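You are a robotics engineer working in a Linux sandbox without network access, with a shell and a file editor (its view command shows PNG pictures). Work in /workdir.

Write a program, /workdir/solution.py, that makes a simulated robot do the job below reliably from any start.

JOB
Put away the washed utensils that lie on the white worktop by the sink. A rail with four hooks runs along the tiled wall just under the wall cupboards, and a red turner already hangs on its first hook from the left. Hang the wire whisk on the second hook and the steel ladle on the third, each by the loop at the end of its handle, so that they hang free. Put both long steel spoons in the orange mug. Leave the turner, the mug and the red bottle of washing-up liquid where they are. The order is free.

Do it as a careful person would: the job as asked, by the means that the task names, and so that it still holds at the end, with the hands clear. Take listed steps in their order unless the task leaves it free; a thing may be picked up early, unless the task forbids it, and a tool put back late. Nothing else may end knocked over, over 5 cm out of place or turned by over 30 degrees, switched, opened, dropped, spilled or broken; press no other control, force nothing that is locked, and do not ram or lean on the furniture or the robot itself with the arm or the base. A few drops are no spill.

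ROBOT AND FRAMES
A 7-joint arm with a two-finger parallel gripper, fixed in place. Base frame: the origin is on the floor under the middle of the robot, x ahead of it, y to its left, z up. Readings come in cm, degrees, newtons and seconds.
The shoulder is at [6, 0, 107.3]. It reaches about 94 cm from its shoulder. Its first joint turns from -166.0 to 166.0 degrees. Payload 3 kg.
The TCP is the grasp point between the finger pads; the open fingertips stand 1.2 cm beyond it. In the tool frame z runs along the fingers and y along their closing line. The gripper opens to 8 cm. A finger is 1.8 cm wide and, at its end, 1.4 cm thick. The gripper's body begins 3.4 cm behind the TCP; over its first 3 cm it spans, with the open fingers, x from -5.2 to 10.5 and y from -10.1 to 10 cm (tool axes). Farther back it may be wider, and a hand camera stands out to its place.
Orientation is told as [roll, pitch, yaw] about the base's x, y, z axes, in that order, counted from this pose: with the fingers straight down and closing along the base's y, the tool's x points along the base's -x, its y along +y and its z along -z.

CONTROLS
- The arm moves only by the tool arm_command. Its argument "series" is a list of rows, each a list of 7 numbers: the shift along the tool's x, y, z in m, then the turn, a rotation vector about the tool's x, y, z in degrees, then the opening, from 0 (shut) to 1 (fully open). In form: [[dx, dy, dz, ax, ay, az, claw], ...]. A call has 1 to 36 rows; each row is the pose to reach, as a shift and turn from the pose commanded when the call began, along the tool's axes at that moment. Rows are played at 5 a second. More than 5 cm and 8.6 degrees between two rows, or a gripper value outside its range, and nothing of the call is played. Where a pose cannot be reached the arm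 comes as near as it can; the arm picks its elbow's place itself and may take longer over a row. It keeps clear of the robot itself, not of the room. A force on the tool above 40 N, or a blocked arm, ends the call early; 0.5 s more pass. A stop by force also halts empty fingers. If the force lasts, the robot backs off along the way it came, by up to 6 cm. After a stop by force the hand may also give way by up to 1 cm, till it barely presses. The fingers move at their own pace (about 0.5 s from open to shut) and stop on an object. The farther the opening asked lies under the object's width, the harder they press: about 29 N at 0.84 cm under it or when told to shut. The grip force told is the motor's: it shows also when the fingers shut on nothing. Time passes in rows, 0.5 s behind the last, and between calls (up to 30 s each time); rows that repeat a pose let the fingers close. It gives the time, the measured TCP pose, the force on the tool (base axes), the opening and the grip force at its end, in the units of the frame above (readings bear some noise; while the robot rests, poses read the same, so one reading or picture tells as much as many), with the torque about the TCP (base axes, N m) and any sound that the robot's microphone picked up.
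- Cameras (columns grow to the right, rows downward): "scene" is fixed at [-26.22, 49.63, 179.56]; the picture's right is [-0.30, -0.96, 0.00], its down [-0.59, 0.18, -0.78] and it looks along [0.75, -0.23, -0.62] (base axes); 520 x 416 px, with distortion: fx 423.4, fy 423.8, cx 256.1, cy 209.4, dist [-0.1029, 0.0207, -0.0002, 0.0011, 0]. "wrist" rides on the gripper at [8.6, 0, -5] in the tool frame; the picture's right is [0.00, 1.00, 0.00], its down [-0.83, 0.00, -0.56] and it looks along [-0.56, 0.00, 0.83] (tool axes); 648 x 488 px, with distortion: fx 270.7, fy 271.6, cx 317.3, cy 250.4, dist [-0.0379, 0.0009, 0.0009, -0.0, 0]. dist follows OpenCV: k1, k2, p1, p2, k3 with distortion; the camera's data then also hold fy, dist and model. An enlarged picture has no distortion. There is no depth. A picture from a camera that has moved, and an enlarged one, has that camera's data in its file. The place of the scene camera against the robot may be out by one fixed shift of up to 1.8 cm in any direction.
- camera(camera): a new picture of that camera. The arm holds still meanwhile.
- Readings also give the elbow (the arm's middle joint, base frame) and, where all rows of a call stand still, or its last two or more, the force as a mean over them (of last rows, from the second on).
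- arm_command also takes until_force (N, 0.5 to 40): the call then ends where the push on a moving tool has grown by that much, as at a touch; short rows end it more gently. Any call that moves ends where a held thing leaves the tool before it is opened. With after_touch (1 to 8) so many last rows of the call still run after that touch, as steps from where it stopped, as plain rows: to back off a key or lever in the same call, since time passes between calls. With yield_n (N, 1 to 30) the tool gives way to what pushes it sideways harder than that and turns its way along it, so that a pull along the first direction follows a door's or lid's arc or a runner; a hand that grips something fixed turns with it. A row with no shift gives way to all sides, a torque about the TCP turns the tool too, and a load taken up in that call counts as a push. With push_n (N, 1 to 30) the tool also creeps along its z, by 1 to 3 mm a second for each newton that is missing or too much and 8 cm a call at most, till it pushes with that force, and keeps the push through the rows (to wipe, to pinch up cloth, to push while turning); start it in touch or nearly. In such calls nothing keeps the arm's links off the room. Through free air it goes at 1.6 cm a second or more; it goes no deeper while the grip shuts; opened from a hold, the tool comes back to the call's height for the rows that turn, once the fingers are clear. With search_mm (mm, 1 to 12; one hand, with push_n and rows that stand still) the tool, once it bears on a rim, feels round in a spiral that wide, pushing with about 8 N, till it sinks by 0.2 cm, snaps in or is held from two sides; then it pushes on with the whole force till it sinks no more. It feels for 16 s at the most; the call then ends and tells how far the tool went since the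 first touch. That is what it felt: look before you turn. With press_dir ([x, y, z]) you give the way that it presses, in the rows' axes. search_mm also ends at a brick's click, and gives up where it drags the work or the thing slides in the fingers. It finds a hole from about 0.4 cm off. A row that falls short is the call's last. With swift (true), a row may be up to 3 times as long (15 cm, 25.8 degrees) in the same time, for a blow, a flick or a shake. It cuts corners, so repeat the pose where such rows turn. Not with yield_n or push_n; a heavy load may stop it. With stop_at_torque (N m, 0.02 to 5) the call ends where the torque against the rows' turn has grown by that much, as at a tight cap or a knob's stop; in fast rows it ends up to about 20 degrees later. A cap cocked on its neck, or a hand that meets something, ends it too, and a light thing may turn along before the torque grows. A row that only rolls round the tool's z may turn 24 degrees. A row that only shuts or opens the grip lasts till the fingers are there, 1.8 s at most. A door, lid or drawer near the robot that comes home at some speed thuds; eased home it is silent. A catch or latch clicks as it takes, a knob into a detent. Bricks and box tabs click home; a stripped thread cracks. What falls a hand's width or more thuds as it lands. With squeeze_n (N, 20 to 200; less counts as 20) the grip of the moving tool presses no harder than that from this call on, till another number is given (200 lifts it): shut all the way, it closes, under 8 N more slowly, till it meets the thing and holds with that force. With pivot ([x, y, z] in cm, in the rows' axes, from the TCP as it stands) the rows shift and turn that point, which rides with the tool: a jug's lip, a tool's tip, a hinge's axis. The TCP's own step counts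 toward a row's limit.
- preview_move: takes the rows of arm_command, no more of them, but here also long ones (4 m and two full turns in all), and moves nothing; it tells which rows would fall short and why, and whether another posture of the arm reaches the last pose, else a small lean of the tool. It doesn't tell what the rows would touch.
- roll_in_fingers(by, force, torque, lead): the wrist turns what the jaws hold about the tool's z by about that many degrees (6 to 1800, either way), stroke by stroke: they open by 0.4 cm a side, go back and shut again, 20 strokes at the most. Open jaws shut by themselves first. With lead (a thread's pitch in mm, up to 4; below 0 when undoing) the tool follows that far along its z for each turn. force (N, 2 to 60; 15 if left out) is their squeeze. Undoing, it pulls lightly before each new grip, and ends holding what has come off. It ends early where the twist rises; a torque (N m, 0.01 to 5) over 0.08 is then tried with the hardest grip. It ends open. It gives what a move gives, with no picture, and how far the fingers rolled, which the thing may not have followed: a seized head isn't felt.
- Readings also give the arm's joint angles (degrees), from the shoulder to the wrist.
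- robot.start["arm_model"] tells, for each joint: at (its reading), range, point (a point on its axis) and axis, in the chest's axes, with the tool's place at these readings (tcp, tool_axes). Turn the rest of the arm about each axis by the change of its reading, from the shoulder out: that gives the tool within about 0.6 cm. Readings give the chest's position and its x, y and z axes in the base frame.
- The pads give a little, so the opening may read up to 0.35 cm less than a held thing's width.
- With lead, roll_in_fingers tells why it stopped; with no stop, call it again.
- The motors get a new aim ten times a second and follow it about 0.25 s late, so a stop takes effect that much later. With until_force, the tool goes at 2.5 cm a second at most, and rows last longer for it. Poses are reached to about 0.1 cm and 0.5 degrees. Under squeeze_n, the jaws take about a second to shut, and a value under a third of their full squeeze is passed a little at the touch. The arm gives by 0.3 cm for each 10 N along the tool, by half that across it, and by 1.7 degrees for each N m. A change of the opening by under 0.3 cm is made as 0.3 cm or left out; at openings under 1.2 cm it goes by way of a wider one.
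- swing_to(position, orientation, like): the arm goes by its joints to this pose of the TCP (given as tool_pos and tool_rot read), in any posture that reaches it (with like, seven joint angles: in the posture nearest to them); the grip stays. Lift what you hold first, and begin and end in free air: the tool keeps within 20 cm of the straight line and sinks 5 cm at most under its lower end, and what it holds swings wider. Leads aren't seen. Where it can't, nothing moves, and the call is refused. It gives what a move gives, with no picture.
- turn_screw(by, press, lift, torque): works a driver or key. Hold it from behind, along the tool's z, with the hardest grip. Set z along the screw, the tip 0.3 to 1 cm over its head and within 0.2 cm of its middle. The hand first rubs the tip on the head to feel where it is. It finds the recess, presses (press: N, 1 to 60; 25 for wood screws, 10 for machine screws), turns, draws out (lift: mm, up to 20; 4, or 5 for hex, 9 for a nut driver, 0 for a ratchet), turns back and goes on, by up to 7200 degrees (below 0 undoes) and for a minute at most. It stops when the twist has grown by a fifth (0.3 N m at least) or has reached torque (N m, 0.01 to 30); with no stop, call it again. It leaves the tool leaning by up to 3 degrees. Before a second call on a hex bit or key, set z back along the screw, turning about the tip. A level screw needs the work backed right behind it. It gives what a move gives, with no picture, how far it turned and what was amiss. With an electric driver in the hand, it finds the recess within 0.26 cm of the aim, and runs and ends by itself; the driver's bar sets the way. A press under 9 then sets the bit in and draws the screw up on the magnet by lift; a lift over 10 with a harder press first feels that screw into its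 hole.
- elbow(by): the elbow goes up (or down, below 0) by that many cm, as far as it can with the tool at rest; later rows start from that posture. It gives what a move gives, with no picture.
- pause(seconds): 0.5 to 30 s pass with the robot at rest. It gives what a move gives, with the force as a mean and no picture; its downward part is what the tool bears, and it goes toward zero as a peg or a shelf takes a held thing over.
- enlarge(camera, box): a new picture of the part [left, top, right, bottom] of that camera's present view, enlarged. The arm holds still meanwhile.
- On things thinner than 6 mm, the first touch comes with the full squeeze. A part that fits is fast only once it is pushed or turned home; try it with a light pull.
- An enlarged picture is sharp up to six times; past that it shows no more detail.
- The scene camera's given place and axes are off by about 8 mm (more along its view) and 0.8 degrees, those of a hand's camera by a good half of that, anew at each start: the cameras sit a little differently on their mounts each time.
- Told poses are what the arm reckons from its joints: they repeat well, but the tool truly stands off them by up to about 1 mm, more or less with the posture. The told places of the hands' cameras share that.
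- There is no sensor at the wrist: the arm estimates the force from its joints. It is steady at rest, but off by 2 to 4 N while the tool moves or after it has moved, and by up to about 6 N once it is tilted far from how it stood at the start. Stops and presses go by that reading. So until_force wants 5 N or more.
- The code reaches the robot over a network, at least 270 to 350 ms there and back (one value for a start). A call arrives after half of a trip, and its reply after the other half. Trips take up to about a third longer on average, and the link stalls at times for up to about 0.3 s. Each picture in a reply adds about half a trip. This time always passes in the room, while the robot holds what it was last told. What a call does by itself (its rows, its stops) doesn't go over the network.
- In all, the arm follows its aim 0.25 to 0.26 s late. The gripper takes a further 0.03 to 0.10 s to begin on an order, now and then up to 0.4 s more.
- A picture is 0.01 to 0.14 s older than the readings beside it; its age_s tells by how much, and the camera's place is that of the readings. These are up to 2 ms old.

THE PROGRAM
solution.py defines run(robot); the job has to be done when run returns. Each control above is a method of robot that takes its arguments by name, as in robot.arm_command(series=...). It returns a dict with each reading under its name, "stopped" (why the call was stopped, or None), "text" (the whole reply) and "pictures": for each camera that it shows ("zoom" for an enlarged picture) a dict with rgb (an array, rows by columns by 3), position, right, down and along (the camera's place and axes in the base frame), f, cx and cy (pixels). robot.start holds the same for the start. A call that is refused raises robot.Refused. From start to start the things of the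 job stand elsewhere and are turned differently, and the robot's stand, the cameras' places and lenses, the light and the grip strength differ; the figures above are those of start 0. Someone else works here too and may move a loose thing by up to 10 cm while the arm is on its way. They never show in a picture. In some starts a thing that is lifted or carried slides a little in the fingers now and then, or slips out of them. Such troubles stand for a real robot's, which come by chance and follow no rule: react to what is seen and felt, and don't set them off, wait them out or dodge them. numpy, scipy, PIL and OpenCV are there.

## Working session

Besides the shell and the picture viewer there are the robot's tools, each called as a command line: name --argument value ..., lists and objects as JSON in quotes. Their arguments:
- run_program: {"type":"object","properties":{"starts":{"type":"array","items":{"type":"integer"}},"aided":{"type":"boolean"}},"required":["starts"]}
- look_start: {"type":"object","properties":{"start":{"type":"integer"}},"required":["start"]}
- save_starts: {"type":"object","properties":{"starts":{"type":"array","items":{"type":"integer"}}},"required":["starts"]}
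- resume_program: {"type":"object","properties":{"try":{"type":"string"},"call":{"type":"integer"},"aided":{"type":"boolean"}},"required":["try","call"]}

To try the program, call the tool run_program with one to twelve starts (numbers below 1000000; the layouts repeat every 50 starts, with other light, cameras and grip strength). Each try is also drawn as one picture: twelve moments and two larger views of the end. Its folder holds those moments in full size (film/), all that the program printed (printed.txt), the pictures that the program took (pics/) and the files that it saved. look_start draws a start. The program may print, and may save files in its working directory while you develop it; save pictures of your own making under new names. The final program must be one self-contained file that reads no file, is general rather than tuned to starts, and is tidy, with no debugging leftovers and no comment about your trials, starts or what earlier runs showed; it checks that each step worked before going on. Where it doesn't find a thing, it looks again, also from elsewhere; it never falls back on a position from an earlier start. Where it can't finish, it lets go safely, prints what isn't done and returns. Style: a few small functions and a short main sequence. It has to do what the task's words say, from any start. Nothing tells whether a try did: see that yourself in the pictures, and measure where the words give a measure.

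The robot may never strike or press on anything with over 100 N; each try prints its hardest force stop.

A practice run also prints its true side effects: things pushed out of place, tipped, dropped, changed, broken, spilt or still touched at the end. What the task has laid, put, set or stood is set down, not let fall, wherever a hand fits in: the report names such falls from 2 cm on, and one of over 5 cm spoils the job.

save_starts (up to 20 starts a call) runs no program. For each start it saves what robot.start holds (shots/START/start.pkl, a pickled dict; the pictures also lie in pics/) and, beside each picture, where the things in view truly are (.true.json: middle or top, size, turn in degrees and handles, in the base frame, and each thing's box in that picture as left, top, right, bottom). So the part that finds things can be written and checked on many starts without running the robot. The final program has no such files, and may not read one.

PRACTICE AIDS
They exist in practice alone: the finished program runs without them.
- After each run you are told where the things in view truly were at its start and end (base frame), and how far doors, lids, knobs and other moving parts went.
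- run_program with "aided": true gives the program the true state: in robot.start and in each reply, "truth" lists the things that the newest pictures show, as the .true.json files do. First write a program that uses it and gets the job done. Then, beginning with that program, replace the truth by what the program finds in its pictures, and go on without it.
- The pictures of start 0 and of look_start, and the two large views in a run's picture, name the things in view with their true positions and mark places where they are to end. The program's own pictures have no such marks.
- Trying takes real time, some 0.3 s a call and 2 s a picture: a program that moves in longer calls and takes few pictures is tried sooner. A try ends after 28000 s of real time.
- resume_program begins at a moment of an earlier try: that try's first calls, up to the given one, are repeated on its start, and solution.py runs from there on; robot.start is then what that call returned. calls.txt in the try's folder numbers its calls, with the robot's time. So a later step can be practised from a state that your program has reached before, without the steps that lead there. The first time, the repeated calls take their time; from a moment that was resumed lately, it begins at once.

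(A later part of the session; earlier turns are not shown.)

run_program --starts '[117,118,119,120,121,122,123,125,128,130,132,159]' --aided true

```text
start 117: the program ran to its end; ended at 1042 s after 579 calls; force stops 0; side effects: none; picture: runs/052_start117/film.png
truly, at the start (base frame, cm): long spoon middle [55.8, 7.8, 91.2], turned -135.0 degrees; mug middle [71.7, -6.5, 95.6], turned 106.0 degrees; whisk middle [45.3, 43.6, 93.7], turned -124.0 degrees; second utensil rail hook top [54.1, 68.2, 142.5], turned -45.0 degrees; ladle middle [45.3, 25.5, 95.4], turned -135.0 degrees; third utensil rail hook top [61.2, 61.2, 142.5], turned -45.0 degrees; long spoon middle [48.8, 5.9, 91.2], turned 40.0 degrees
truly, at the end (base frame, cm): long spoon middle [74.9, -11.2, 101.5], turned 48.0 degrees; mug middle [71.7, -6.5, 95.6], turned 106.0 degrees; whisk middle [52.8, 68.0, 128.3], turned -37.0 degrees; second utensil rail hook top [54.1, 68.2, 142.5], turned -45.0 degrees; ladle middle [62.7, 60.1, 127.5], turned 120.0 degrees; third utensil rail hook top [61.2, 61.2, 142.5], turned -45.0 degrees; long spoon middle [73.1, -11.3, 99.7], turned 9.0 degrees; purifier temperature dial middle [80.5, -10.7, 122.5], turned to -0.0 degrees (shut 0.0, open 120.0); hot water unlock key middle [86.7, -15.8, 119.0], slid to -0.0 (shut 0.0, open 0.2); purifier full cup key middle [86.7, -15.8, 122.0], slid to -0.0 (shut 0.0, open 0.2); purifier half cup key middle [86.7, -15.8, 125.0], slid to -0.0 (shut 0.0, open 0.2); food waste dryer stop key middle [78.0, 9.5, 98.0], slid to -0.0 (shut 0.0, open 0.2); food waste dryer start key middle [74.5, 13.0, 98.0], slid to -0.0 (shut 0.0, open 0.2); waste dryer lid middle [84.0, 19.0, 113.8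], turned to -0.0 degrees (shut 0.0, open 95.0); food waste dryer middle [84.1, 19.1, 101.0], turned -45.0 degrees
truly, parts that move: tap spout turns from 0 (shut) to 60 (open) degrees: 0 at the start, 0 to 0 on the way, 0 at the end; purifier temperature dial turns from 0 (shut) to 120 (open) degrees: -0 at the start, -0 to -0 on the way, -0 at the end; waste dryer lid turns from 0 (shut) to 95 (open) degrees: -0 at the start, -0 to -0 on the way, -0 at the end; food waste dryer start key slides from 0 (shut) to 2 (open) mm: -0 at the start, -0 to -0 on the way, -0 at the end; food waste dryer stop key slides from 0 (shut) to 2 (open) mm: -0 at the start, -0 to -0 on the way, -0 at the end; purifier half cup key slides from 0 (shut) to 2 (open) mm: -0 at the start, -0 to -0 on the way, -0 at the end; purifier full cup key slides from 0 (shut) to 2 (open) mm: -0 at the start, -0 to -0 on the way, -0 at the end; hot water unlock key slides from 0 (shut) to 2 (open) mm: -0 at the start, -0 to -0 on the way, -0 at the end
Trouble: the whisk is no longer where it was seen
Trouble: the arm stopped: stopped in row 5: the held thing left the tool; the commanded pose is now the measured one
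Trouble: the arm can't get there
All is put away.

start 118: the program ran to its end; ended at 3913 s after 2010 calls; force stops 0; side effects: none; picture: runs/052_start118/film.png
truly, at the start (base frame, cm): long spoon middle [60.6, 50.5, 91.2], turned -168.0 degrees; mug middle [82.3, 41.4, 95.6], turned -28.0 degrees; whisk middle [15.1, 64.3, 93.7], turned 83.0 degrees; ladle middle [29.0, 55.0, 95.4], turned -90.0 degrees; long spoon middle [39.1, 50.7, 91.2], turned 2.0 degrees
truly, at the end (base frame, cm): long spoon middle [81.7, 39.3, 99.7], turned 34.0 degrees; mug middle [82.3, 41.4, 95.6], turned -28.0 degrees; whisk middle [15.0, 64.3, 93.7], turned 83.0 degrees; ladle middle [13.2, 91.9, 127.5], turned 13.0 degrees; long spoon middle [83.0, 39.6, 100.1], turned 39.0 degrees; purifier temperature dial middle [79.5, 54.4, 122.5], turned to -0.0 degrees (shut 0.0, open 120.0); purifier full cup key middle [87.5, 55.1, 122.0], slid to -0.0 (shut 0.0, open 0.2); hot water unlock key middle [87.5, 55.1, 119.0], slid to -0.0 (shut 0.0, open 0.2); purifier half cup key middle [87.5, 55.1, 125.0], slid to -0.0 (shut 0.0, open 0.2); food waste dryer stop key middle [63.5, 66.8, 98.0], slid to -0.0 (shut 0.0, open 0.2); food waste dryer start key middle [58.5, 66.8, 98.0], slid to -0.0 (shut 0.0, open 0.2); waste dryer lid middle [61.0, 77.8, 113.8], turned to -0.0 degrees (shut 0.0, open 95.0)
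truly, parts that move: waste dryer lid turns from 0 (shut) to 95 (open) degrees: -0 at the start, -0 to -0 on the way, -0 at the end; food waste dryer start key slides from 0 (shut) to 2 (open) mm: -0 at the start, -0 to -0 on the way, -0 at the end; purifier temperature dial turns from 0 (shut) to 120 (open) degrees: -0 at the start, -0 to -0 on the way, -0 at the end; food waste dryer stop key slides from 0 (shut) to 2 (open) mm: -0 at the start, -0 to -0 on the way, -0 at the end; purifier half cup key slides from 0 (shut) to 2 (open) mm: -0 at the start, -0 to -0 on the way, -0 at the end; purifier full cup key slides from 0 (shut) to 2 (open) mm: -0 at the start, -0 to -0 on the way, -0 at the end; hot water unlock key slides from 0 (shut) to 2 (open) mm: -0 at the start, -0 to -0 on the way, -0 at the end; tap spout turns from 0 (shut) to 60 (open) degrees: 0 at the start, 0 to 0 on the way, 0 at the end
Trouble: the whisk is no longer where it was seen
Trouble: the whisk is no longer where it was seen
Trouble: the whisk is no longer where it was seen
Trouble: the ladle would not catch on its hook
Trouble: the ladle would not catch on its hook
Trouble: the arm can't get there
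Trouble: the whisk is no longer where it was seen
Trouble: the whisk's loop can't be made out
Trouble: the whisk is no longer where it was seen
Trouble: the whisk is no longer where it was seen
Trouble: the whisk is no longer where it was seen
Trouble: the whisk is no longer where it was seen
Trouble: the whisk is no longer where it was seen
Trouble: the whisk is no longer where it was seen
Trouble: the whisk is no longer where it was seen
Trouble: the whisk is no longer where it was seen
Trouble: the whisk's loop can't be made out
Trouble: the whisk is no longer where it was seen
Trouble: the whisk is no longer where it was seen
Trouble: the whisk is no longer where it was seen
Trouble: the whisk's loop can't be made out
Trouble: the whisk is no longer where it was seen
Not put away: whisk

start 119: the program ran to its end; ended at 888 s after 452 calls; force stops 0; side effects: none; picture: runs/052_start119/film.png
truly, at the start (base frame, cm): long spoon middle [48.6, -3.5, 91.2], turned -132.0 degrees; mug middle [67.0, -17.3, 95.6], turned 118.0 degrees; whisk middle [40.6, 32.5, 93.7], turned -132.0 degrees; second utensil rail hook top [54.1, 61.2, 142.5], turned -45.0 degrees; ladle middle [45.3, 18.4, 95.4], turned -135.0 degrees; third utensil rail hook top [61.2, 54.1, 142.5], turned -45.0 degrees; long spoon middle [53.3, 6.1, 91.2], turned -135.0 degrees
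truly, at the end (base frame, cm): long spoon middle [70.3, -21.1, 99.8], turned 56.0 degrees; mug middle [67.0, -17.3, 95.6], turned 118.0 degrees; whisk middle [52.8, 60.7, 128.3], turned -45.0 degrees; second utensil rail hook top [54.1, 61.2, 142.5], turned -45.0 degrees; ladle middle [62.7, 53.3, 127.5], turned 115.0 degrees; third utensil rail hook top [61.2, 54.1, 142.5], turned -45.0 degrees; long spoon middle [69.0, -22.3, 100.4], turned 53.0 degrees; purifier temperature dial middle [80.6, -17.7, 122.5], turned to -0.0 degrees (shut 0.0, open 120.0); purifier full cup key middle [86.7, -22.9, 122.0], slid to -0.0 (shut 0.0, open 0.2); hot water unlock key middle [86.7, -22.9, 119.0], slid to -0.0 (shut 0.0, open 0.2); purifier half cup key middle [86.7, -22.9, 125.0], slid to -0.0 (shut 0.0, open 0.2); waste dryer lid middle [84.0, 11.9, 113.8], turned to -0.0 degrees (shut 0.0, open 95.0)
truly, parts that move: tap spout turns from 0 (shut) to 60 (open) degrees: 0 at the start, 0 to 0 on the way, 0 at the end; waste dryer lid turns from 0 (shut) to 95 (open) degrees: -0 at the start, -0 to -0 on the way, -0 at the end; food waste dryer start key slides from 0 (shut) to 2 (open) mm: -0 at the start, -0 to -0 on the way, -0 at the end; purifier temperature dial turns from 0 (shut) to 120 (open) degrees: -0 at the start, -0 to -0 on the way, -0 at the end; food waste dryer stop key slides from 0 (shut) to 2 (open) mm: -0 at the start, -0 to -0 on the way, -0 at the end; purifier half cup key slides from 0 (shut) to 2 (open) mm: -0 at the start, -0 to -0 on the way, -0 at the end; purifier full cup key slides from 0 (shut) to 2 (open) mm: -0 at the start, -0 to -0 on the way, -0 at the end; hot water unlock key slides from 0 (shut) to 2 (open) mm: -0 at the start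, -0 to -0 on the way, -0 at the end
Trouble: the arm stopped: stopped in row 5: the held thing left the tool; the commanded pose is now the measured one
Trouble: the first spoon is no longer where it was seen
Trouble: the arm stopped: the held thing left the tool; the commanded pose is now the measured one
Trouble: the arm stopped: stopped in row 6: the held thing left the tool; the commanded pose is now the measured one
All is put away.

start 120: the program ran to its end; ended at 1040 s after 519 calls; force stops 0; side effects: none; picture: runs/052_start120/film.png
truly, at the start (base frame, cm): long spoon middle [39.8, -31.3, 91.2], turned -147.0 degrees; mug middle [49.0, -52.3, 95.6], turned -20.0 degrees; whisk middle [50.0, -3.0, 93.7], turned 180.0 degrees; second utensil rail hook top [86.5, 10.0, 142.5], turned -90.0 degrees; ladle middle [50.0, -14.0, 95.4], turned 180.0 degrees; third utensil rail hook top [86.5, 0.0, 142.5], turned -90.0 degrees; long spoon middle [53.3, -31.7, 91.2], turned 9.0 degrees
truly, at the end (base frame, cm): long spoon middle [46.1, -54.9, 100.1], turned -13.0 degrees; mug middle [49.0, -52.3, 95.6], turned -20.0 degrees; whisk middle [85.4, 10.6, 128.3], turned -85.0 degrees; second utensil rail hook top [86.5, 10.0, 142.5], turned -90.0 degrees; ladle middle [84.3, -1.8, 129.3], turned 72.0 degrees; third utensil rail hook top [86.5, 0.0, 142.5], turned -90.0 degrees; long spoon middle [45.2, -53.9, 99.9], turned -13.0 degrees; purifier temperature dial middle [49.4, -64.5, 122.5], turned to -0.0 degrees (shut 0.0, open 120.0); hot water unlock key middle [50.1, -72.5, 119.0], slid to -0.0 (shut 0.0, open 0.2); purifier full cup key middle [50.1, -72.5, 122.0], slid to -0.0 (shut 0.0, open 0.2); purifier half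 cup key middle [50.1, -72.5, 125.0], slid to -0.0 (shut 0.0, open 0.2); food waste dryer stop key middle [61.8, -48.5, 98.0], slid to -0.0 (shut 0.0, open 0.2); food waste dryer start key middle [61.8, -43.5, 98.0], slid to -0.0 (shut 0.0, open 0.2); waste dryer lid middle [72.8, -46.0, 113.8], turned to -0.0 degrees (shut 0.0, open 95.0); food waste dryer middle [73.0, -46.0, 101.0], turned -90.0 degrees
truly, parts that move: tap spout turns from 0 (shut) to 60 (open) degrees: 0 at the start, 0 to 0 on the way, 0 at the end; waste dryer lid turns from 0 (shut) to 95 (open) degrees: -0 at the start, -0 to -0 on the way, -0 at the end; food waste dryer start key slides from 0 (shut) to 2 (open) mm: -0 at the start, -0 to -0 on the way, -0 at the end; purifier temperature dial turns from 0 (shut) to 120 (open) degrees: -0 at the start, -0 to -0 on the way, -0 at the end; food waste dryer stop key slides from 0 (shut) to 2 (open) mm: -0 at the start, -0 to -0 on the way, -0 at the end; purifier half cup key slides from 0 (shut) to 2 (open) mm: -0 at the start, -0 to -0 on the way, -0 at the end; purifier full cup key slides from 0 (shut) to 2 (open) mm: -0 at the start, -0 to -0 on the way, -0 at the end; hot water unlock key slides from 0 (shut) to 2 (open) mm: -0 at the start, -0 to -0 on the way, -0 at the end
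Trouble: the arm stopped: stopped in row 1: the held thing left the tool; the commanded pose is now the measured one
Trouble: the arm stopped: the held thing left the tool; the commanded pose is now the measured one
Trouble: the arm stopped: stopped in row 3: the held thing left the tool; the commanded pose is now the measured one
All is put away.

start 121: the program ran to its end; ended at 846 s after 425 calls; force stops 0; side effects: none; picture: runs/052_start121/film.png
truly, at the start (base frame, cm): long spoon middle [61.6, 3.5, 91.2], turned -53.0 degrees; mug middle [66.2, -11.9, 95.6], turned 74.0 degrees; whisk middle [37.5, 33.2, 93.7], turned -135.0 degrees; second utensil rail hook top [54.1, 68.2, 142.5], turned -45.0 degrees; ladle middle [45.3, 25.5, 95.4], turned -135.0 degrees; third utensil rail hook top [61.2, 61.2, 142.5], turned -45.0 degrees; long spoon middle [65.4, 29.7, 91.2], turned 138.0 degrees
truly, at the end (base frame, cm): long spoon middle [66.6, -16.8, 99.7], turned 22.0 degrees; mug middle [66.2, -11.9, 95.6], turned 74.0 degrees; whisk middle [52.8, 67.9, 128.3], turned -39.0 degrees; second utensil rail hook top [54.1, 68.2, 142.5], turned -45.0 degrees; ladle middle [62.7, 60.1, 127.5], turned 120.0 degrees; third utensil rail hook top [61.2, 61.2, 142.5], turned -45.0 degrees; long spoon middle [66.9, -15.6, 101.2], turned 26.0 degrees; purifier temperature dial middle [80.5, -10.7, 122.5], turned to -0.0 degrees (shut 0.0, open 120.0); purifier full cup key middle [86.7, -15.8, 122.0], slid to -0.0 (shut 0.0, open 0.2); hot water unlock key middle [86.7, -15.8, 119.0], slid to -0.0 (shut 0.0, open 0.2); purifier half cup key middle [86.7, -15.8, 125.0], slid to -0.0 (shut 0.0, open 0.2); food waste dryer stop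 key middle [78.0, 9.4, 98.0], slid to -0.0 (shut 0.0, open 0.2); food waste dryer start key middle [74.5, 13.0, 98.0], slid to -0.0 (shut 0.0, open 0.2); waste dryer lid middle [84.0, 18.9, 113.8], turned to -0.0 degrees (shut 0.0, open 95.0); food waste dryer middle [84.1, 19.1, 101.0], turned -45.0 degrees
truly, parts that move: waste dryer lid turns from 0 (shut) to 95 (open) degrees: -0 at the start, -0 to -0 on the way, -0 at the end; food waste dryer start key slides from 0 (shut) to 2 (open) mm: -0 at the start, -0 to -0 on the way, -0 at the end; purifier temperature dial turns from 0 (shut) to 120 (open) degrees: -0 at the start, -0 to -0 on the way, -0 at the end; purifier half cup key slides from 0 (shut) to 2 (open) mm: -0 at the start, -0 to -0 on the way, -0 at the end; purifier full cup key slides from 0 (shut) to 2 (open) mm: -0 at the start, -0 to -0 on the way, -0 at the end; hot water unlock key slides from 0 (shut) to 2 (open) mm: -0 at the start, -0 to -0 on the way, -0 at the end; food waste dryer stop key slides from 0 (shut) to 2 (open) mm: -0 at the start, -0 to -0 on the way, -0 at the end; tap spout turns from 0 (shut) to 60 (open) degrees: 0 at the start, 0 to 0 on the way, 0 at the end
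Trouble: the whisk is no longer where it was seen
Trouble: the whisk is no longer where it was seen
All is put away.

start 122: the program ran to its end; ended at 707 s after 406 calls; force stops 0; side effects: none; picture: runs/052_start122/film.png
truly, at the start (base frame, cm): long spoon middle [41.6, 14.8, 91.2], turned -134.0 degrees; mug middle [61.7, -10.1, 95.6], turned -39.0 degrees; whisk middle [30.5, 48.8, 93.7], turned 45.0 degrees; ladle middle [31.1, 32.5, 95.4], turned -135.0 degrees; long spoon middle [39.2, 20.2, 91.2], turned -135.0 degrees
truly, at the end (base frame, cm): long spoon middle [57.1, -8.3, 100.2], turned 80.0 degrees; mug middle [61.7, -10.1, 95.6], turned -39.0 degrees; whisk middle [38.7, 75.0, 128.3], turned -40.0 degrees; ladle middle [48.5, 67.2, 127.5], turned 119.0 degrees; long spoon middle [57.8, -10.8, 100.2], turned 78.0 degrees; purifier temperature dial middle [66.4, -3.6, 122.5], turned to -0.0 degrees (shut 0.0, open 120.0); hot water unlock key middle [72.6, -8.7, 119.0], slid to -0.0 (shut 0.0, open 0.2); purifier full cup key middle [72.6, -8.7, 122.0], slid to -0.0 (shut 0.0, open 0.2); purifier half cup key middle [72.6, -8.7, 125.0], slid to -0.0 (shut 0.0, open 0.2); food waste dryer stop key middle [63.9, 16.5, 98.0], slid to -0.0 (shut 0.0, open 0.2); food waste dryer start key middle [60.3, 20.1, 98.0], slid to -0.0 (shut 0.0, open 0.2); waste dryer lid middle [69.8, 26.0, 113.8], turned to -0.0 degrees (shut 0.0, open 95.0)
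truly, parts that move: waste dryer lid turns from 0 (shut) to 95 (open) degrees: -0 at the start, -0 to -0 on the way, -0 at the end; purifier temperature dial turns from 0 (shut) to 120 (open) degrees: -0 at the start, -0 to -0 on the way, -0 at the end; food waste dryer start key slides from 0 (shut) to 2 (open) mm: -0 at the start, -0 to -0 on the way, -0 at the end; food waste dryer stop key slides from 0 (shut) to 2 (open) mm: -0 at the start, -0 to -0 on the way, -0 at the end; tap spout turns from 0 (shut) to 60 (open) degrees: 0 at the start, 0 to 0 on the way, 0 at the end; purifier full cup key slides from 0 (shut) to 2 (open) mm: -0 at the start, -0 to -0 on the way, -0 at the end; hot water unlock key slides from 0 (shut) to 2 (open) mm: -0 at the start, -0 to -0 on the way, -0 at the end; tap lever turns from 0 (shut) to 40 (open) degrees: -0 at the start, -0 to -0 on the way, -0 at the end
Trouble: the whisk is no longer where it was seen
All is put away.

start 123: the program ran to its end; ended at 1486 s after 708 calls; force stops 0; side effects: none; picture: runs/052_start123/film.png
truly, at the start (base frame, cm): long spoon middle [50.8, 22.2, 91.2], turned -33.0 degrees; mug middle [46.8, -3.6, 95.6], turned -37.0 degrees; whisk middle [30.4, 33.2, 93.7], turned -135.0 degrees; second utensil rail hook top [47.0, 68.2, 142.5], turned -45.0 degrees; ladle middle [38.2, 25.5, 95.4], turned -135.0 degrees; long spoon middle [62.4, 8.7, 91.2], turned 26.0 degrees
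truly, at the end (base frame, cm): long spoon middle [42.6, -4.6, 100.1], turned -45.0 degrees; mug middle [46.8, -3.6, 95.6], turned -37.0 degrees; whisk middle [45.7, 67.8, 128.3], turned -45.0 degrees; ladle middle [55.6, 60.3, 127.5], turned 116.0 degrees; long spoon middle [42.6, -3.5, 100.0], turned -44.0 degrees; purifier temperature dial middle [73.5, -10.7, 122.5], turned to -0.0 degrees (shut 0.0, open 120.0); purifier full cup key middle [79.7, -15.8, 122.0], slid to -0.0 (shut 0.0, open 0.2); hot water unlock key middle [79.7, -15.8, 119.0], slid to -0.0 (shut 0.0, open 0.2); purifier half cup key middle [79.7, -15.8, 125.0], slid to -0.0 (shut 0.0, open 0.2); food waste dryer start key middle [67.4, 13.0, 98.0], slid to -0.0 (shut 0.0, open 0.2); food waste dryer stop key middle [71.0, 9.5, 98.0], slid to -0.0 (shut 0.0, open 0.2); waste dryer lid middle [76.9, 19.0, 113.8], turned to -0.0 degrees (shut 0.0, open 95.0); food waste dryer middle [77.1, 19.1, 101.0], turned -45.0 degrees
truly, parts that move: waste dryer lid turns from 0 (shut) to 95 (open) degrees: -0 at the start, -0 to -0 on the way, -0 at the end; food waste dryer start key slides from 0 (shut) to 2 (open) mm: -0 at the start, -0 to -0 on the way, -0 at the end; purifier temperature dial turns from 0 (shut) to 120 (open) degrees: -0 at the start, -0 to -0 on the way, -0 at the end; purifier half cup key slides from 0 (shut) to 2 (open) mm: -0 at the start, -0 to -0 on the way, -0 at the end; purifier full cup key slides from 0 (shut) to 2 (open) mm: -0 at the start, -0 to -0 on the way, -0 at the end; hot water unlock key slides from 0 (shut) to 2 (open) mm: -0 at the start, -0 to -0 on the way, -0 at the end; food waste dryer stop key slides from 0 (shut) to 2 (open) mm: -0 at the start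, -0 to -0 on the way, -0 at the end; tap spout turns from 0 (shut) to 60 (open) degrees: 0 at the start, 0 to 0 on the way, 0 at the end
Trouble: the arm stopped: stopped in row 6: the held thing left the tool; the commanded pose is now the measured one
Trouble: the arm stopped: stopped in row 6: the held thing left the tool; the commanded pose is now the measured one
Trouble: the arm stopped: the held thing left the tool; the commanded pose is now the measured one
Trouble: the ladle is no longer where it was seen
Trouble: the arm can't get there
Trouble: the first spoon is no longer where it was seen
Trouble: the ladle is not between the fingers
All is put away.

start 125: the program ran to its end; ended at 741 s after 377 calls; force stops 0; side effects: none; picture: runs/052_start125/film.png
truly, at the start (base frame, cm): long spoon middle [44.8, -29.0, 91.2], turned -179.0 degrees; mug middle [46.5, -51.4, 95.6], turned -25.0 degrees; whisk middle [50.0, 2.0, 93.7], turned 180.0 degrees; ladle middle [50.0, -9.0, 95.4], turned 180.0 degrees; long spoon middle [47.0, -23.5, 91.2], turned -180.0 degrees
truly, at the end (base frame, cm): long spoon middle [42.6, -52.9, 99.9], turned -14.0 degrees; mug middle [46.5, -51.4, 95.6], turned -25.0 degrees; whisk middle [85.4, 15.6, 128.3], turned -85.0 degrees; ladle middle [86.9, 3.1, 127.5], turned 72.0 degrees; long spoon middle [43.8, -53.9, 100.1], turned -11.0 degrees; purifier temperature dial middle [49.4, -59.5, 122.5], turned to -0.0 degrees (shut 0.0, open 120.0); purifier full cup key middle [50.1, -67.5, 122.0], slid to -0.0 (shut 0.0, open 0.2); hot water unlock key middle [50.1, -67.5, 119.0], slid to -0.0 (shut 0.0, open 0.2); purifier half cup key middle [50.1, -67.5, 125.0], slid to -0.0 (shut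 0.0, open 0.2); food waste dryer stop key middle [61.8, -43.5, 98.0], slid to -0.0 (shut 0.0, open 0.2); food waste dryer start key middle [61.8, -38.5, 98.0], slid to -0.0 (shut 0.0, open 0.2); waste dryer lid middle [72.8, -41.0, 113.8], turned to -0.0 degrees (shut 0.0, open 95.0); food waste dryer middle [73.0, -41.0, 101.0], turned -90.0 degrees
truly, parts that move: purifier temperature dial turns from 0 (shut) to 120 (open) degrees: -0 at the start, -0 to -0 on the way, -0 at the end; food waste dryer start key slides from 0 (shut) to 2 (open) mm: -0 at the start, -0 to -0 on the way, -0 at the end; waste dryer lid turns from 0 (shut) to 95 (open) degrees: -0 at the start, -0 to -0 on the way, -0 at the end; food waste dryer stop key slides from 0 (shut) to 2 (open) mm: -0 at the start, -0 to -0 on the way, -0 at the end; purifier half cup key slides from 0 (shut) to 2 (open) mm: -0 at the start, -0 to -0 on the way, -0 at the end; purifier full cup key slides from 0 (shut) to 2 (open) mm: -0 at the start, -0 to -0 on the way, -0 at the end; tap spout turns from 0 (shut) to 60 (open) degrees: 0 at the start, 0 to 0 on the way, 0 at the end; hot water unlock key slides from 0 (shut) to 2 (open) mm: -0 at the start, -0 to -0 on the way, -0 at the end
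Trouble: the arm stopped: stopped in row 1: the held thing left the tool; the commanded pose is now the measured one
All is put away.

start 128: the program ran to its end; ended at 667 s after 348 calls; force stops 0; side effects: none; picture: runs/052_start128/film.png
truly, at the start (base frame, cm): long spoon middle [45.3, -40.2, 91.2], turned -176.0 degrees; mug middle [51.2, -75.0, 95.6], turned -5.0 degrees; whisk middle [60.4, -9.4, 93.7], turned 179.0 degrees; second utensil rail hook top [96.5, 0.0, 142.5], turned -90.0 degrees; ladle middle [60.0, -24.0, 95.4], turned 180.0 degrees; third utensil rail hook top [96.5, -10.0, 142.5], turned -90.0 degrees; long spoon middle [61.7, -39.7, 91.2], turned -34.0 degrees
truly, at the end (base frame, cm): long spoon middle [47.1, -77.6, 100.1], turned -29.0 degrees; mug middle [51.1, -75.0, 95.6], turned -6.0 degrees; whisk middle [95.4, 0.7, 128.3], turned -84.0 degrees; second utensil rail hook top [96.5, 0.0, 142.5], turned -90.0 degrees; ladle middle [96.9, -8.2, 127.5], turned -77.0 degrees; third utensil rail hook top [96.5, -10.0, 142.5], turned -90.0 degrees; long spoon middle [46.6, -76.4, 99.9], turned -34.0 degrees; purifier temperature dial middle [59.4, -74.5, 122.5], turned to -0.0 degrees (shut 0.0, open 120.0); hot water unlock key middle [60.1, -82.5, 119.0], slid to -0.0 (shut 0.0, open 0.2); purifier full cup key middle [60.1, -82.5, 122.0], slid to -0.0 (shut 0.0, open 0.2); purifier half cup key middle [60.1, -82.5, 125.0], slid to -0.0 (shut 0.0, open 0.2); food waste dryer stop key middle [71.8, -58.5, 98.0], slid to -0.0 (shut 0.0, open 0.2); food waste dryer start key middle [71.8, -53.5, 98.0], slid to -0.0 (shut 0.0, open 0.2); waste dryer lid middle [82.8, -56.0, 113.8], turned to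 -0.0 degrees (shut 0.0, open 95.0)
truly, parts that move: tap spout turns from 0 (shut) to 60 (open) degrees: 0 at the start, 0 to 0 on the way, 0 at the end; waste dryer lid turns from 0 (shut) to 95 (open) degrees: -0 at the start, -0 to -0 on the way, -0 at the end; food waste dryer start key slides from 0 (shut) to 2 (open) mm: -0 at the start, -0 to -0 on the way, -0 at the end; purifier temperature dial turns from 0 (shut) to 120 (open) degrees: -0 at the start, -0 to -0 on the way, -0 at the end; purifier full cup key slides from 0 (shut) to 2 (open) mm: -0 at the start, -0 to -0 on the way, -0 at the end; purifier half cup key slides from 0 (shut) to 2 (open) mm: -0 at the start, -0 to -0 on the way, -0 at the end; hot water unlock key slides from 0 (shut) to 2 (open) mm: -0 at the start, -0 to -0 on the way, -0 at the end; food waste dryer stop key slides from 0 (shut) to 2 (open) mm: -0 at the start, -0 to -0 on the way, -0 at the end
Trouble: the whisk is no longer where it was seen
All is put away.

start 130: the program ran to its end; ended at 759 s after 397 calls; force stops 0; side effects: none; picture: runs/052_start130/film.png
truly, at the start (base frame, cm): long spoon middle [59.6, -8.2, 91.2], turned -38.0 degrees; mug middle [72.7, -19.8, 95.6], turned -78.0 degrees; whisk middle [37.5, 26.2, 93.7], turned -135.0 degrees; ladle middle [45.3, 18.4, 95.4], turned -135.0 degrees; long spoon middle [62.1, 17.9, 91.2], turned 106.0 degrees
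truly, at the end (base frame, cm): long spoon middle [72.2, -21.3, 100.1], turned 6.0 degrees; mug middle [72.7, -19.8, 95.6], turned -78.0 degrees; whisk middle [52.9, 60.9, 128.3], turned -40.0 degrees; ladle middle [62.8, 53.4, 127.5], turned 113.0 degrees; long spoon middle [71.0, -20.8, 100.0], turned 7.0 degrees; purifier temperature dial middle [80.5, -17.7, 122.5], turned to -0.0 degrees (shut 0.0, open 120.0); purifier full cup key middle [86.7, -22.9, 122.0], slid to -0.0 (shut 0.0, open 0.2); purifier half cup key middle [86.7, -22.9, 125.0], slid to -0.0 (shut 0.0, open 0.2); hot water unlock key middle [86.7, -22.9, 119.0], slid to -0.0 (shut 0.0, open 0.2); food waste dryer stop key middle [78.0, 2.4, 98.0], slid to -0.0 (shut 0.0, open 0.2); waste dryer lid middle [84.0, 11.9, 113.8], turned to -0.0 degrees (shut 0.0, open 95.0)
truly, parts that move: food waste dryer start key slides from 0 (shut) to 2 (open) mm: -0 at the start, -0 to -0 on the way, -0 at the end; waste dryer lid turns from 0 (shut) to 95 (open) degrees: -0 at the start, -0 to -0 on the way, -0 at the end; tap spout turns from 0 (shut) to 60 (open) degrees: 0 at the start, 0 to 0 on the way, 0 at the end; purifier temperature dial turns from 0 (shut) to 120 (open) degrees: -0 at the start, -0 to -0 on the way, -0 at the end; food waste dryer stop key slides from 0 (shut) to 2 (open) mm: -0 at the start, -0 to -0 on the way, -0 at the end; purifier half cup key slides from 0 (shut) to 2 (open) mm: -0 at the start, -0 to -0 on the way, -0 at the end; purifier full cup key slides from 0 (shut) to 2 (open) mm: -0 at the start, -0 to -0 on the way, -0 at the end; hot water unlock key slides from 0 (shut) to 2 (open) mm: -0 at the start, -0 to -0 on the way, -0 at the end
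Trouble: the hand met something on its way
All is put away.

start 132: the program ran to its end; ended at 540 s after 295 calls; force stops 0; side effects: none; picture: runs/052_start132/film.png
truly, at the start (base frame, cm): long spoon middle [42.9, 5.6, 91.2], turned 37.0 degrees; mug middle [61.2, -15.6, 95.6], turned -59.0 degrees; whisk middle [28.3, 34.0, 93.7], turned 31.0 degrees; second utensil rail hook top [47.0, 68.2, 142.5], turned -45.0 degrees; ladle middle [38.2, 25.5, 95.4], turned -135.0 degrees; third utensil rail hook top [54.1, 61.2, 142.5], turned -45.0 degrees; long spoon middle [46.3, 13.1, 91.2], turned -135.0 degrees
truly, at the end (base frame, cm): long spoon middle [61.7, -15.4, 101.3], turned 45.0 degrees; mug middle [61.2, -15.6, 95.6], turned -59.0 degrees; whisk middle [45.8, 68.0, 128.3], turned -39.0 degrees; second utensil rail hook top [47.0, 68.2, 142.5], turned -45.0 degrees; ladle middle [55.6, 60.1, 127.5], turned 119.0 degrees; third utensil rail hook top [54.1, 61.2, 142.5], turned -45.0 degrees; long spoon middle [62.6, -16.2, 99.7], turned 45.0 degrees; purifier temperature dial middle [73.5, -10.7, 122.5], turned to -0.0 degrees (shut 0.0, open 120.0); hot water unlock key middle [79.7, -15.8, 119.0], slid to -0.0 (shut 0.0, open 0.2); purifier full cup key middle [79.7, -15.8, 122.0], slid to -0.0 (shut 0.0, open 0.2); purifier half cup key middle [79.7, -15.8, 125.0], slid to -0.0 (shut 0.0, open 0.2); food waste dryer stop key middle [71.0, 9.5, 98.0], slid to -0.0 (shut 0.0, open 0.2); food waste dryer start key middle [67.4, 13.0, 98.0], slid to -0.0 (shut 0.0, open 0.2); waste dryer lid middle [76.9, 19.0, 113.8], turned to -0.0 degrees (shut 0.0, open 95.0); food waste dryer middle [77.1, 19.1, 101.0],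 turned -45.0 degrees
truly, parts that move: third kitchen wall cupboard cupboard door turns from 0 (shut) to 94 (open) degrees: 0 at the start, 0 to 0 on the way, 0 at the end; fourth kitchen wall cupboard cupboard door turns from 0 (shut) to 94 (open) degrees: 0 at the start, 0 to 0 on the way, 0 at the end; waste dryer lid turns from 0 (shut) to 95 (open) degrees: -0 at the start, -0 to -0 on the way, -0 at the end; food waste dryer start key slides from 0 (shut) to 2 (open) mm: -0 at the start, -0 to -0 on the way, -0 at the end; purifier temperature dial turns from 0 (shut) to 120 (open) degrees: -0 at the start, -0 to -0 on the way, -0 at the end; purifier half cup key slides from 0 (shut) to 2 (open) mm: -0 at the start, -0 to -0 on the way, -0 at the end; purifier full cup key slides from 0 (shut) to 2 (open) mm: -0 at the start, -0 to -0 on the way, -0 at the end; hot water unlock key slides from 0 (shut) to 2 (open) mm: -0 at the start, -0 to -0 on the way, -0 at the end
All is put away.

start 159: the program ran to its end; ended at 1200 s after 617 calls; force stops 0; side effects: none; picture: runs/052_start159/film.png
truly, at the start (base frame, cm): long spoon middle [38.6, 4.6, 91.2], turned 50.0 degrees; mug middle [54.3, -7.5, 95.6], turned -168.0 degrees; whisk middle [30.6, 47.6, 93.7], turned 58.0 degrees; second utensil rail hook top [39.9, 75.3, 142.5], turned -45.0 degrees; ladle middle [30.1, 25.0, 95.4], turned -120.0 degrees; long spoon middle [54.1, 20.3, 91.2], turned 41.0 degrees
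truly, at the end (base frame, cm): long spoon middle [57.9, -10.1, 100.0], turned 33.0 degrees; mug middle [54.3, -7.5, 95.6], turned -168.0 degrees; whisk middle [38.7, 75.1, 128.3], turned -41.0 degrees; ladle middle [48.5, 67.4, 127.5], turned 117.0 degrees; long spoon middle [56.5, -10.3, 99.8], turned 32.0 degrees; purifier temperature dial middle [66.4, -3.6, 122.5], turned to -0.0 degrees (shut 0.0, open 120.0); purifier full cup key middle [72.6, -8.7, 122.0], slid to -0.0 (shut 0.0, open 0.2); hot water unlock key middle [72.6, -8.7, 119.0], slid to -0.0 (shut 0.0, open 0.2); purifier half cup key middle [72.6, -8.7, 125.0], slid to -0.0 (shut 0.0, open 0.2); food waste dryer stop key middle [63.9, 16.5, 98.0], slid to -0.0 (shut 0.0, open 0.2); food waste dryer start key middle [60.3, 20.1, 98.0], slid to -0.0 (shut 0.0, open 0.2); waste dryer lid middle [69.8, 26.0, 113.8], turned to -0.0 degrees (shut 0.0, open 95.0); food waste dryer middle [70.0, 26.2, 101.0], turned -45.0 degrees
truly, parts that move: tap spout turns from 0 (shut) to 60 (open) degrees: 0 at the start, 0 to 0 on the way, 0 at the end; waste dryer lid turns from 0 (shut) to 95 (open) degrees: -0 at the start, -0 to -0 on the way, -0 at the end; food waste dryer start key slides from 0 (shut) to 2 (open) mm: -0 at the start, -0 to -0 on the way, -0 at the end; food waste dryer stop key slides from 0 (shut) to 2 (open) mm: -0 at the start, -0 to -0 on the way, -0 at the end; purifier temperature dial turns from 0 (shut) to 120 (open) degrees: -0 at the start, -0 to -0 on the way, -0 at the end; purifier half cup key slides from 0 (shut) to 2 (open) mm: -0 at the start, -0 to -0 on the way, -0 at the end; purifier full cup key slides from 0 (shut) to 2 (open) mm: -0 at the start, -0 to -0 on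 the way, -0 at the end; hot water unlock key slides from 0 (shut) to 2 (open) mm: -0 at the start, -0 to -0 on the way, -0 at the end
Trouble: the whisk's loop would not go over its hook
Trouble: the ladle is not between the fingers
Trouble: the second spoon is no longer where it was seen
All is put away.
```

```bash
cd /workdir; for r in 118 117 121 122 128; do echo == $r; grep "whisk\|loop" runs/052_start$r/log.txt | grep -v "held\|hangs\|hook" | cut -c1-150 | head -$([ $r = 118 ] && echo 34 || echo 9); done; echo == 120; grep -A12 "lowered.*expected" runs/052_start120/log.txt | cut -c1-260 | head -40
```

```text
== 118
[19/131] spot whisk 0.63 [-41.37  -8.77] 173.71
[109/276] close whisk 0.84 [-0.23  0.33 -0.02 -0.04  0.    0.54] 0.00 7
[123/296] close whisk 0.35 [-0.35 -0.5  -0.03 -0.05  0.    0.66] 0.00 9
[123/296] FAILED the whisk is no longer where it was seen
[141/362] spot whisk 0.42 [-41.57 -10.26] 172.38
[141/376] spot whisk 0.43 [-35.82 -11.78] 178.96
[232/503] close whisk 0.76 [ 5.26 -2.45  0.38  0.32  0.   -4.44] 0.00 17
[246/527] close whisk 0.35 [ 0.17 -0.26  0.01 -0.05 -0.    0.67] 0.00 19
[246/527] FAILED the whisk is no longer where it was seen
[261/632] spot whisk 0.57 [-41.21  -8.73] 173.30
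[261/636] spot whisk 0.58 [-41.18  -8.72] 173.23
[342/747] close whisk 0.71 [-0.19 -0.17 -0.01 -0.01 -0.    0.11] 0.00 26
[356/769] close whisk 0.48 [ 0.21  0.43  0.02 -0.08  0.    1.08] 0.00 28
[356/769] FAILED the whisk is no longer where it was seen
[375/847] spot whisk 0.46 [-13.94 -13.87] -16.50
[375/864] spot whisk 0.45 [-13.94 -13.63] -14.29
[638/1350] spot whisk 0.40 [-24.54 -21.04] 178.56
[638/1359] spot whisk 0.40 [-31.46 -19.98] 177.44
[638/1368] again whisk 0.38 [-31.46 -20.02] 177.40
[672/1410] close whisk 0.51 [-3.48  0.95 -0.25 -0.2  -0.    2.81] 0.00 49
[672/1410] again whisk 0.36 [-25.36 -20.95] 177.92
[680/1423] close whisk 0.50 [ 2.53  0.18  0.18  0.06  0.   -0.82] 0.00 50
[1038/2099] spot whisk 0.46 [-31.55 -26.67] -178.16
[1038/2114] spot whisk 0.47 [-31.53 -26.6 ] -178.91
[1274/2498] spot whisk 0.40 [-29.41 -25.74] 174.01
[1274/2509] spot whisk 0.54 [-40.95  -8.89] 174.01
[1536/2905] close whisk 0.75 [ 0.06  0.01  0.   -0.09  0.    1.26] 0.00 103
[1550/2923] close whisk 0.35 [ 0.14 -0.    0.01  0.   -0.   -0.01] 0.00 105
[1550/2923] FAILED the whisk is no longer where it was seen
[1589/2993] spot whisk 0.48 [-40.22  -8.88] 174.44
[1589/2999] spot whisk 0.43 [-13.81 -12.95] -9.17
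[1686/3122] close whisk 0.63 [ 0.07  0.57  0.    0.06  0.   -0.89] 0.00 115
[1705/3145] close whisk 0.57 [ 0.02 -0.9   0.    0.5  -0.   -6.95] 0.00 117
[1705/3149] loop 0.13 [-14.19 -13.19  92.09] -31.44 [116, 118]
== 117
[29/205] spot whisk 0.61 [-9.76 -8.55] 11.44
[108/316] close whisk 0.72 [-0.43  0.11 -0.03  0.01 -0.   -0.15] 0.00 8
[122/336] close whisk 0.60 [ 0.49 -0.31  0.04 -0.02 -0.    0.29] 0.00 10
[122/340] loop 0.52 [-9.72 -8.54 92.15] 107.98 [9, 11]
[142/368] close whisk 0.80 [-0.12  0.06 -0.4  72.02 -0.05  0.02] 0.00 12
[146/376] close whisk 0.07 [-0.   -0.02 -0.06 72.05  0.26 -0.35] 0.00 13
[146/376] FAILED the whisk is no longer where it was seen
[167/513] spot whisk 0.51 [ -2.29 -14.56] 12.81
[167/531] spot whisk 0.52 [ -2.4  -14.54] 12.95
== 121
[22/192] spot whisk 0.64 [-22.31 -12.94] 0.34
[110/319] close whisk 0.83 [-0.12  0.59 -0.01 -0.04  0.    0.5 ] 0.00 7
[118/333] close whisk 0.61 [-0.01 -0.41 -0.    0.   -0.   -0.  ] 0.00 9
[118/341] loop 0.61 [-22.49 -12.56  92.4 ] 17.24 [8, 10]
[140/371] close whisk 0.89 [ -0.36  -0.12  -0.43 -17.17   0.08  -1.14] 0.00 11
[146/378] close whisk 0.25 [ -0.     0.81  -0.25 -17.17  -0.16  -1.04] 0.00 12
[146/378] FAILED the whisk is no longer where it was seen
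[168/457] spot whisk 0.76 [-28.62  -9.51] 0.51
[244/568] close whisk 0.50 [ 0.07 -0.04  0.01  0.07  0.   -1.03] 0.00 20
== 122
[36/215] spot whisk 0.55 [-39.29 -12.51] -178.99
[36/219] spot whisk 0.55 [-39.3 -12.5] -179.02
[108/322] close whisk 0.65 [-0.28 -0.34 -0.02  0.02 -0.   -0.32] 0.00 8
[121/343] close whisk 0.65 [ 0.34  0.1   0.02 -0.01  0.    0.15] 0.00 10
[121/347] loop 0.63 [-39.24 -12.27  92.02] 18.10 [9, 11]
[132/361] close whisk 0.72 [  0.08   0.26  -0.12 -18.15  -0.01   0.74] 0.00 12
[136/370] close whisk 0.45 [ -0.     0.29  -0.1  -18.19   0.2    1.23] 0.00 13
[136/370] FAILED the whisk is no longer where it was seen
[164/521] spot whisk 0.55 [-48.29 -13.11] -176.42
== 128
[23/152] spot whisk 0.58 [-22.06  -9.53] -0.30
[23/180] spot whisk 0.58 [-22.07  -9.54] -0.30
[113/311] close whisk 0.49 [ 0.53 -0.16  0.04  0.03 -0.   -0.37] 0.00 7
[113/311] FAILED the whisk is no longer where it was seen
[132/385] spot whisk 0.58 [-22.23  -9.32] 0.40
[132/392] spot whisk 0.58 [-21.76  -9.31] 0.48
[224/524] close whisk 0.52 [-0.5  -0.13 -0.04  0.06  0.   -0.9 ] 0.00 15
[234/541] close whisk 0.66 [ 0.1  -0.75  0.01 -0.03 -0.    0.36] 0.00 17
[234/547] loop 0.61 [-22.21  -9.73  92.51] 16.76 [16, 18]
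== 120
[713/1535] lowered 0 [ 0.07 -0.1   1.37] [0.3, -1.1, -3.1] stopped in row 29: the force on the tool changed by as much as was asked; the commanded pose now lies on the row's line, as far along as the tool got expected 0.56
[713/1538] held ladle 0.73 [-0.    0.05  0.05  0.   -0.39  2.06] 1.11 58
[718/1547] swung [-0.5, -1.4, -1.8] None
[723/1557]    TRUE in hand hang [ 3.25  3.15 -3.55  9.14  1.52 -4.43] [0.63 3.4  0.57 0.32 2.07 0.03]
[743/1591] hangs ladle 0.57 59
[748/1601] close second spoon 0.86 [-0.66 -0.07 -0.01  0.02  0.   -0.89] 0.00 60
[748/1601] end -0.23 1.00
[754/1612] close second spoon 0.77 [-0.    0.08 -0.   -0.01  0.    0.48] 0.00 61
[754/1612] end 0.05 0.00
[758/1617] down [ 0.01 -0.   -0.2  -0.1   0.1  -0.02] [-1.3, 3.5, 7.0] None
[761/1623] grip 0.78 24.00
[762/1627]    TRUE in hand pick [-4.98 -0.04  1.51] 
[764/1630] STOP pick stopped in row 3: the held thing left the tool; the commanded pose is now the measured one [-0.3, 0.3, -0.2] [  9.2 -26.2 -48.3 151.3 -31.   46.4  52.5]
```

```bash
cd /workdir; ls; wc -l src/*.py; cat build.sh; cat sum.sh
```

```text
build.sh
dev
logs.sh
pics
runs
shots
solution.py
src
src_048
src_052
src_pre_drag
start0
sum.sh
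v
   81 src/a_geometry.py
  100 src/b_model.py
  288 src/c_arm.py
  191 src/d_view.py
   33 src/e_kitchen.py
  136 src/f_things.py
   75 src/g_survey.py
  304 src/h_pick.py
  179 src/i_hang.py
   75 src/j_mug.py
   71 src/k_job.py
 1533 total
#!/bin/sh
cd /workdir; cat src/[a-y]_*.py dev/dbg.py dev/$1.py > solution.py; python -c "import ast;ast.parse(open('/workdir/solution.py').read())"; python -m pyflakes solution.py 2>/dev/null | head
#!/bin/sh
n=${1:-$(ls /workdir/runs | tail -1 | cut -c1-3)}
for d in /workdir/runs/${n}_*; do echo "== $(basename $d) $(tail -1 $d/log.txt | cut -d' ' -f1) $(tail -1 $d/printed.txt | cut -c1-100)"; grep "FAILED\|refused\|lay down\|STOP\|TRUE moved\|TRUE.*\] \[.*\] *\[" $d/log.txt | cut -c1-200; done
```

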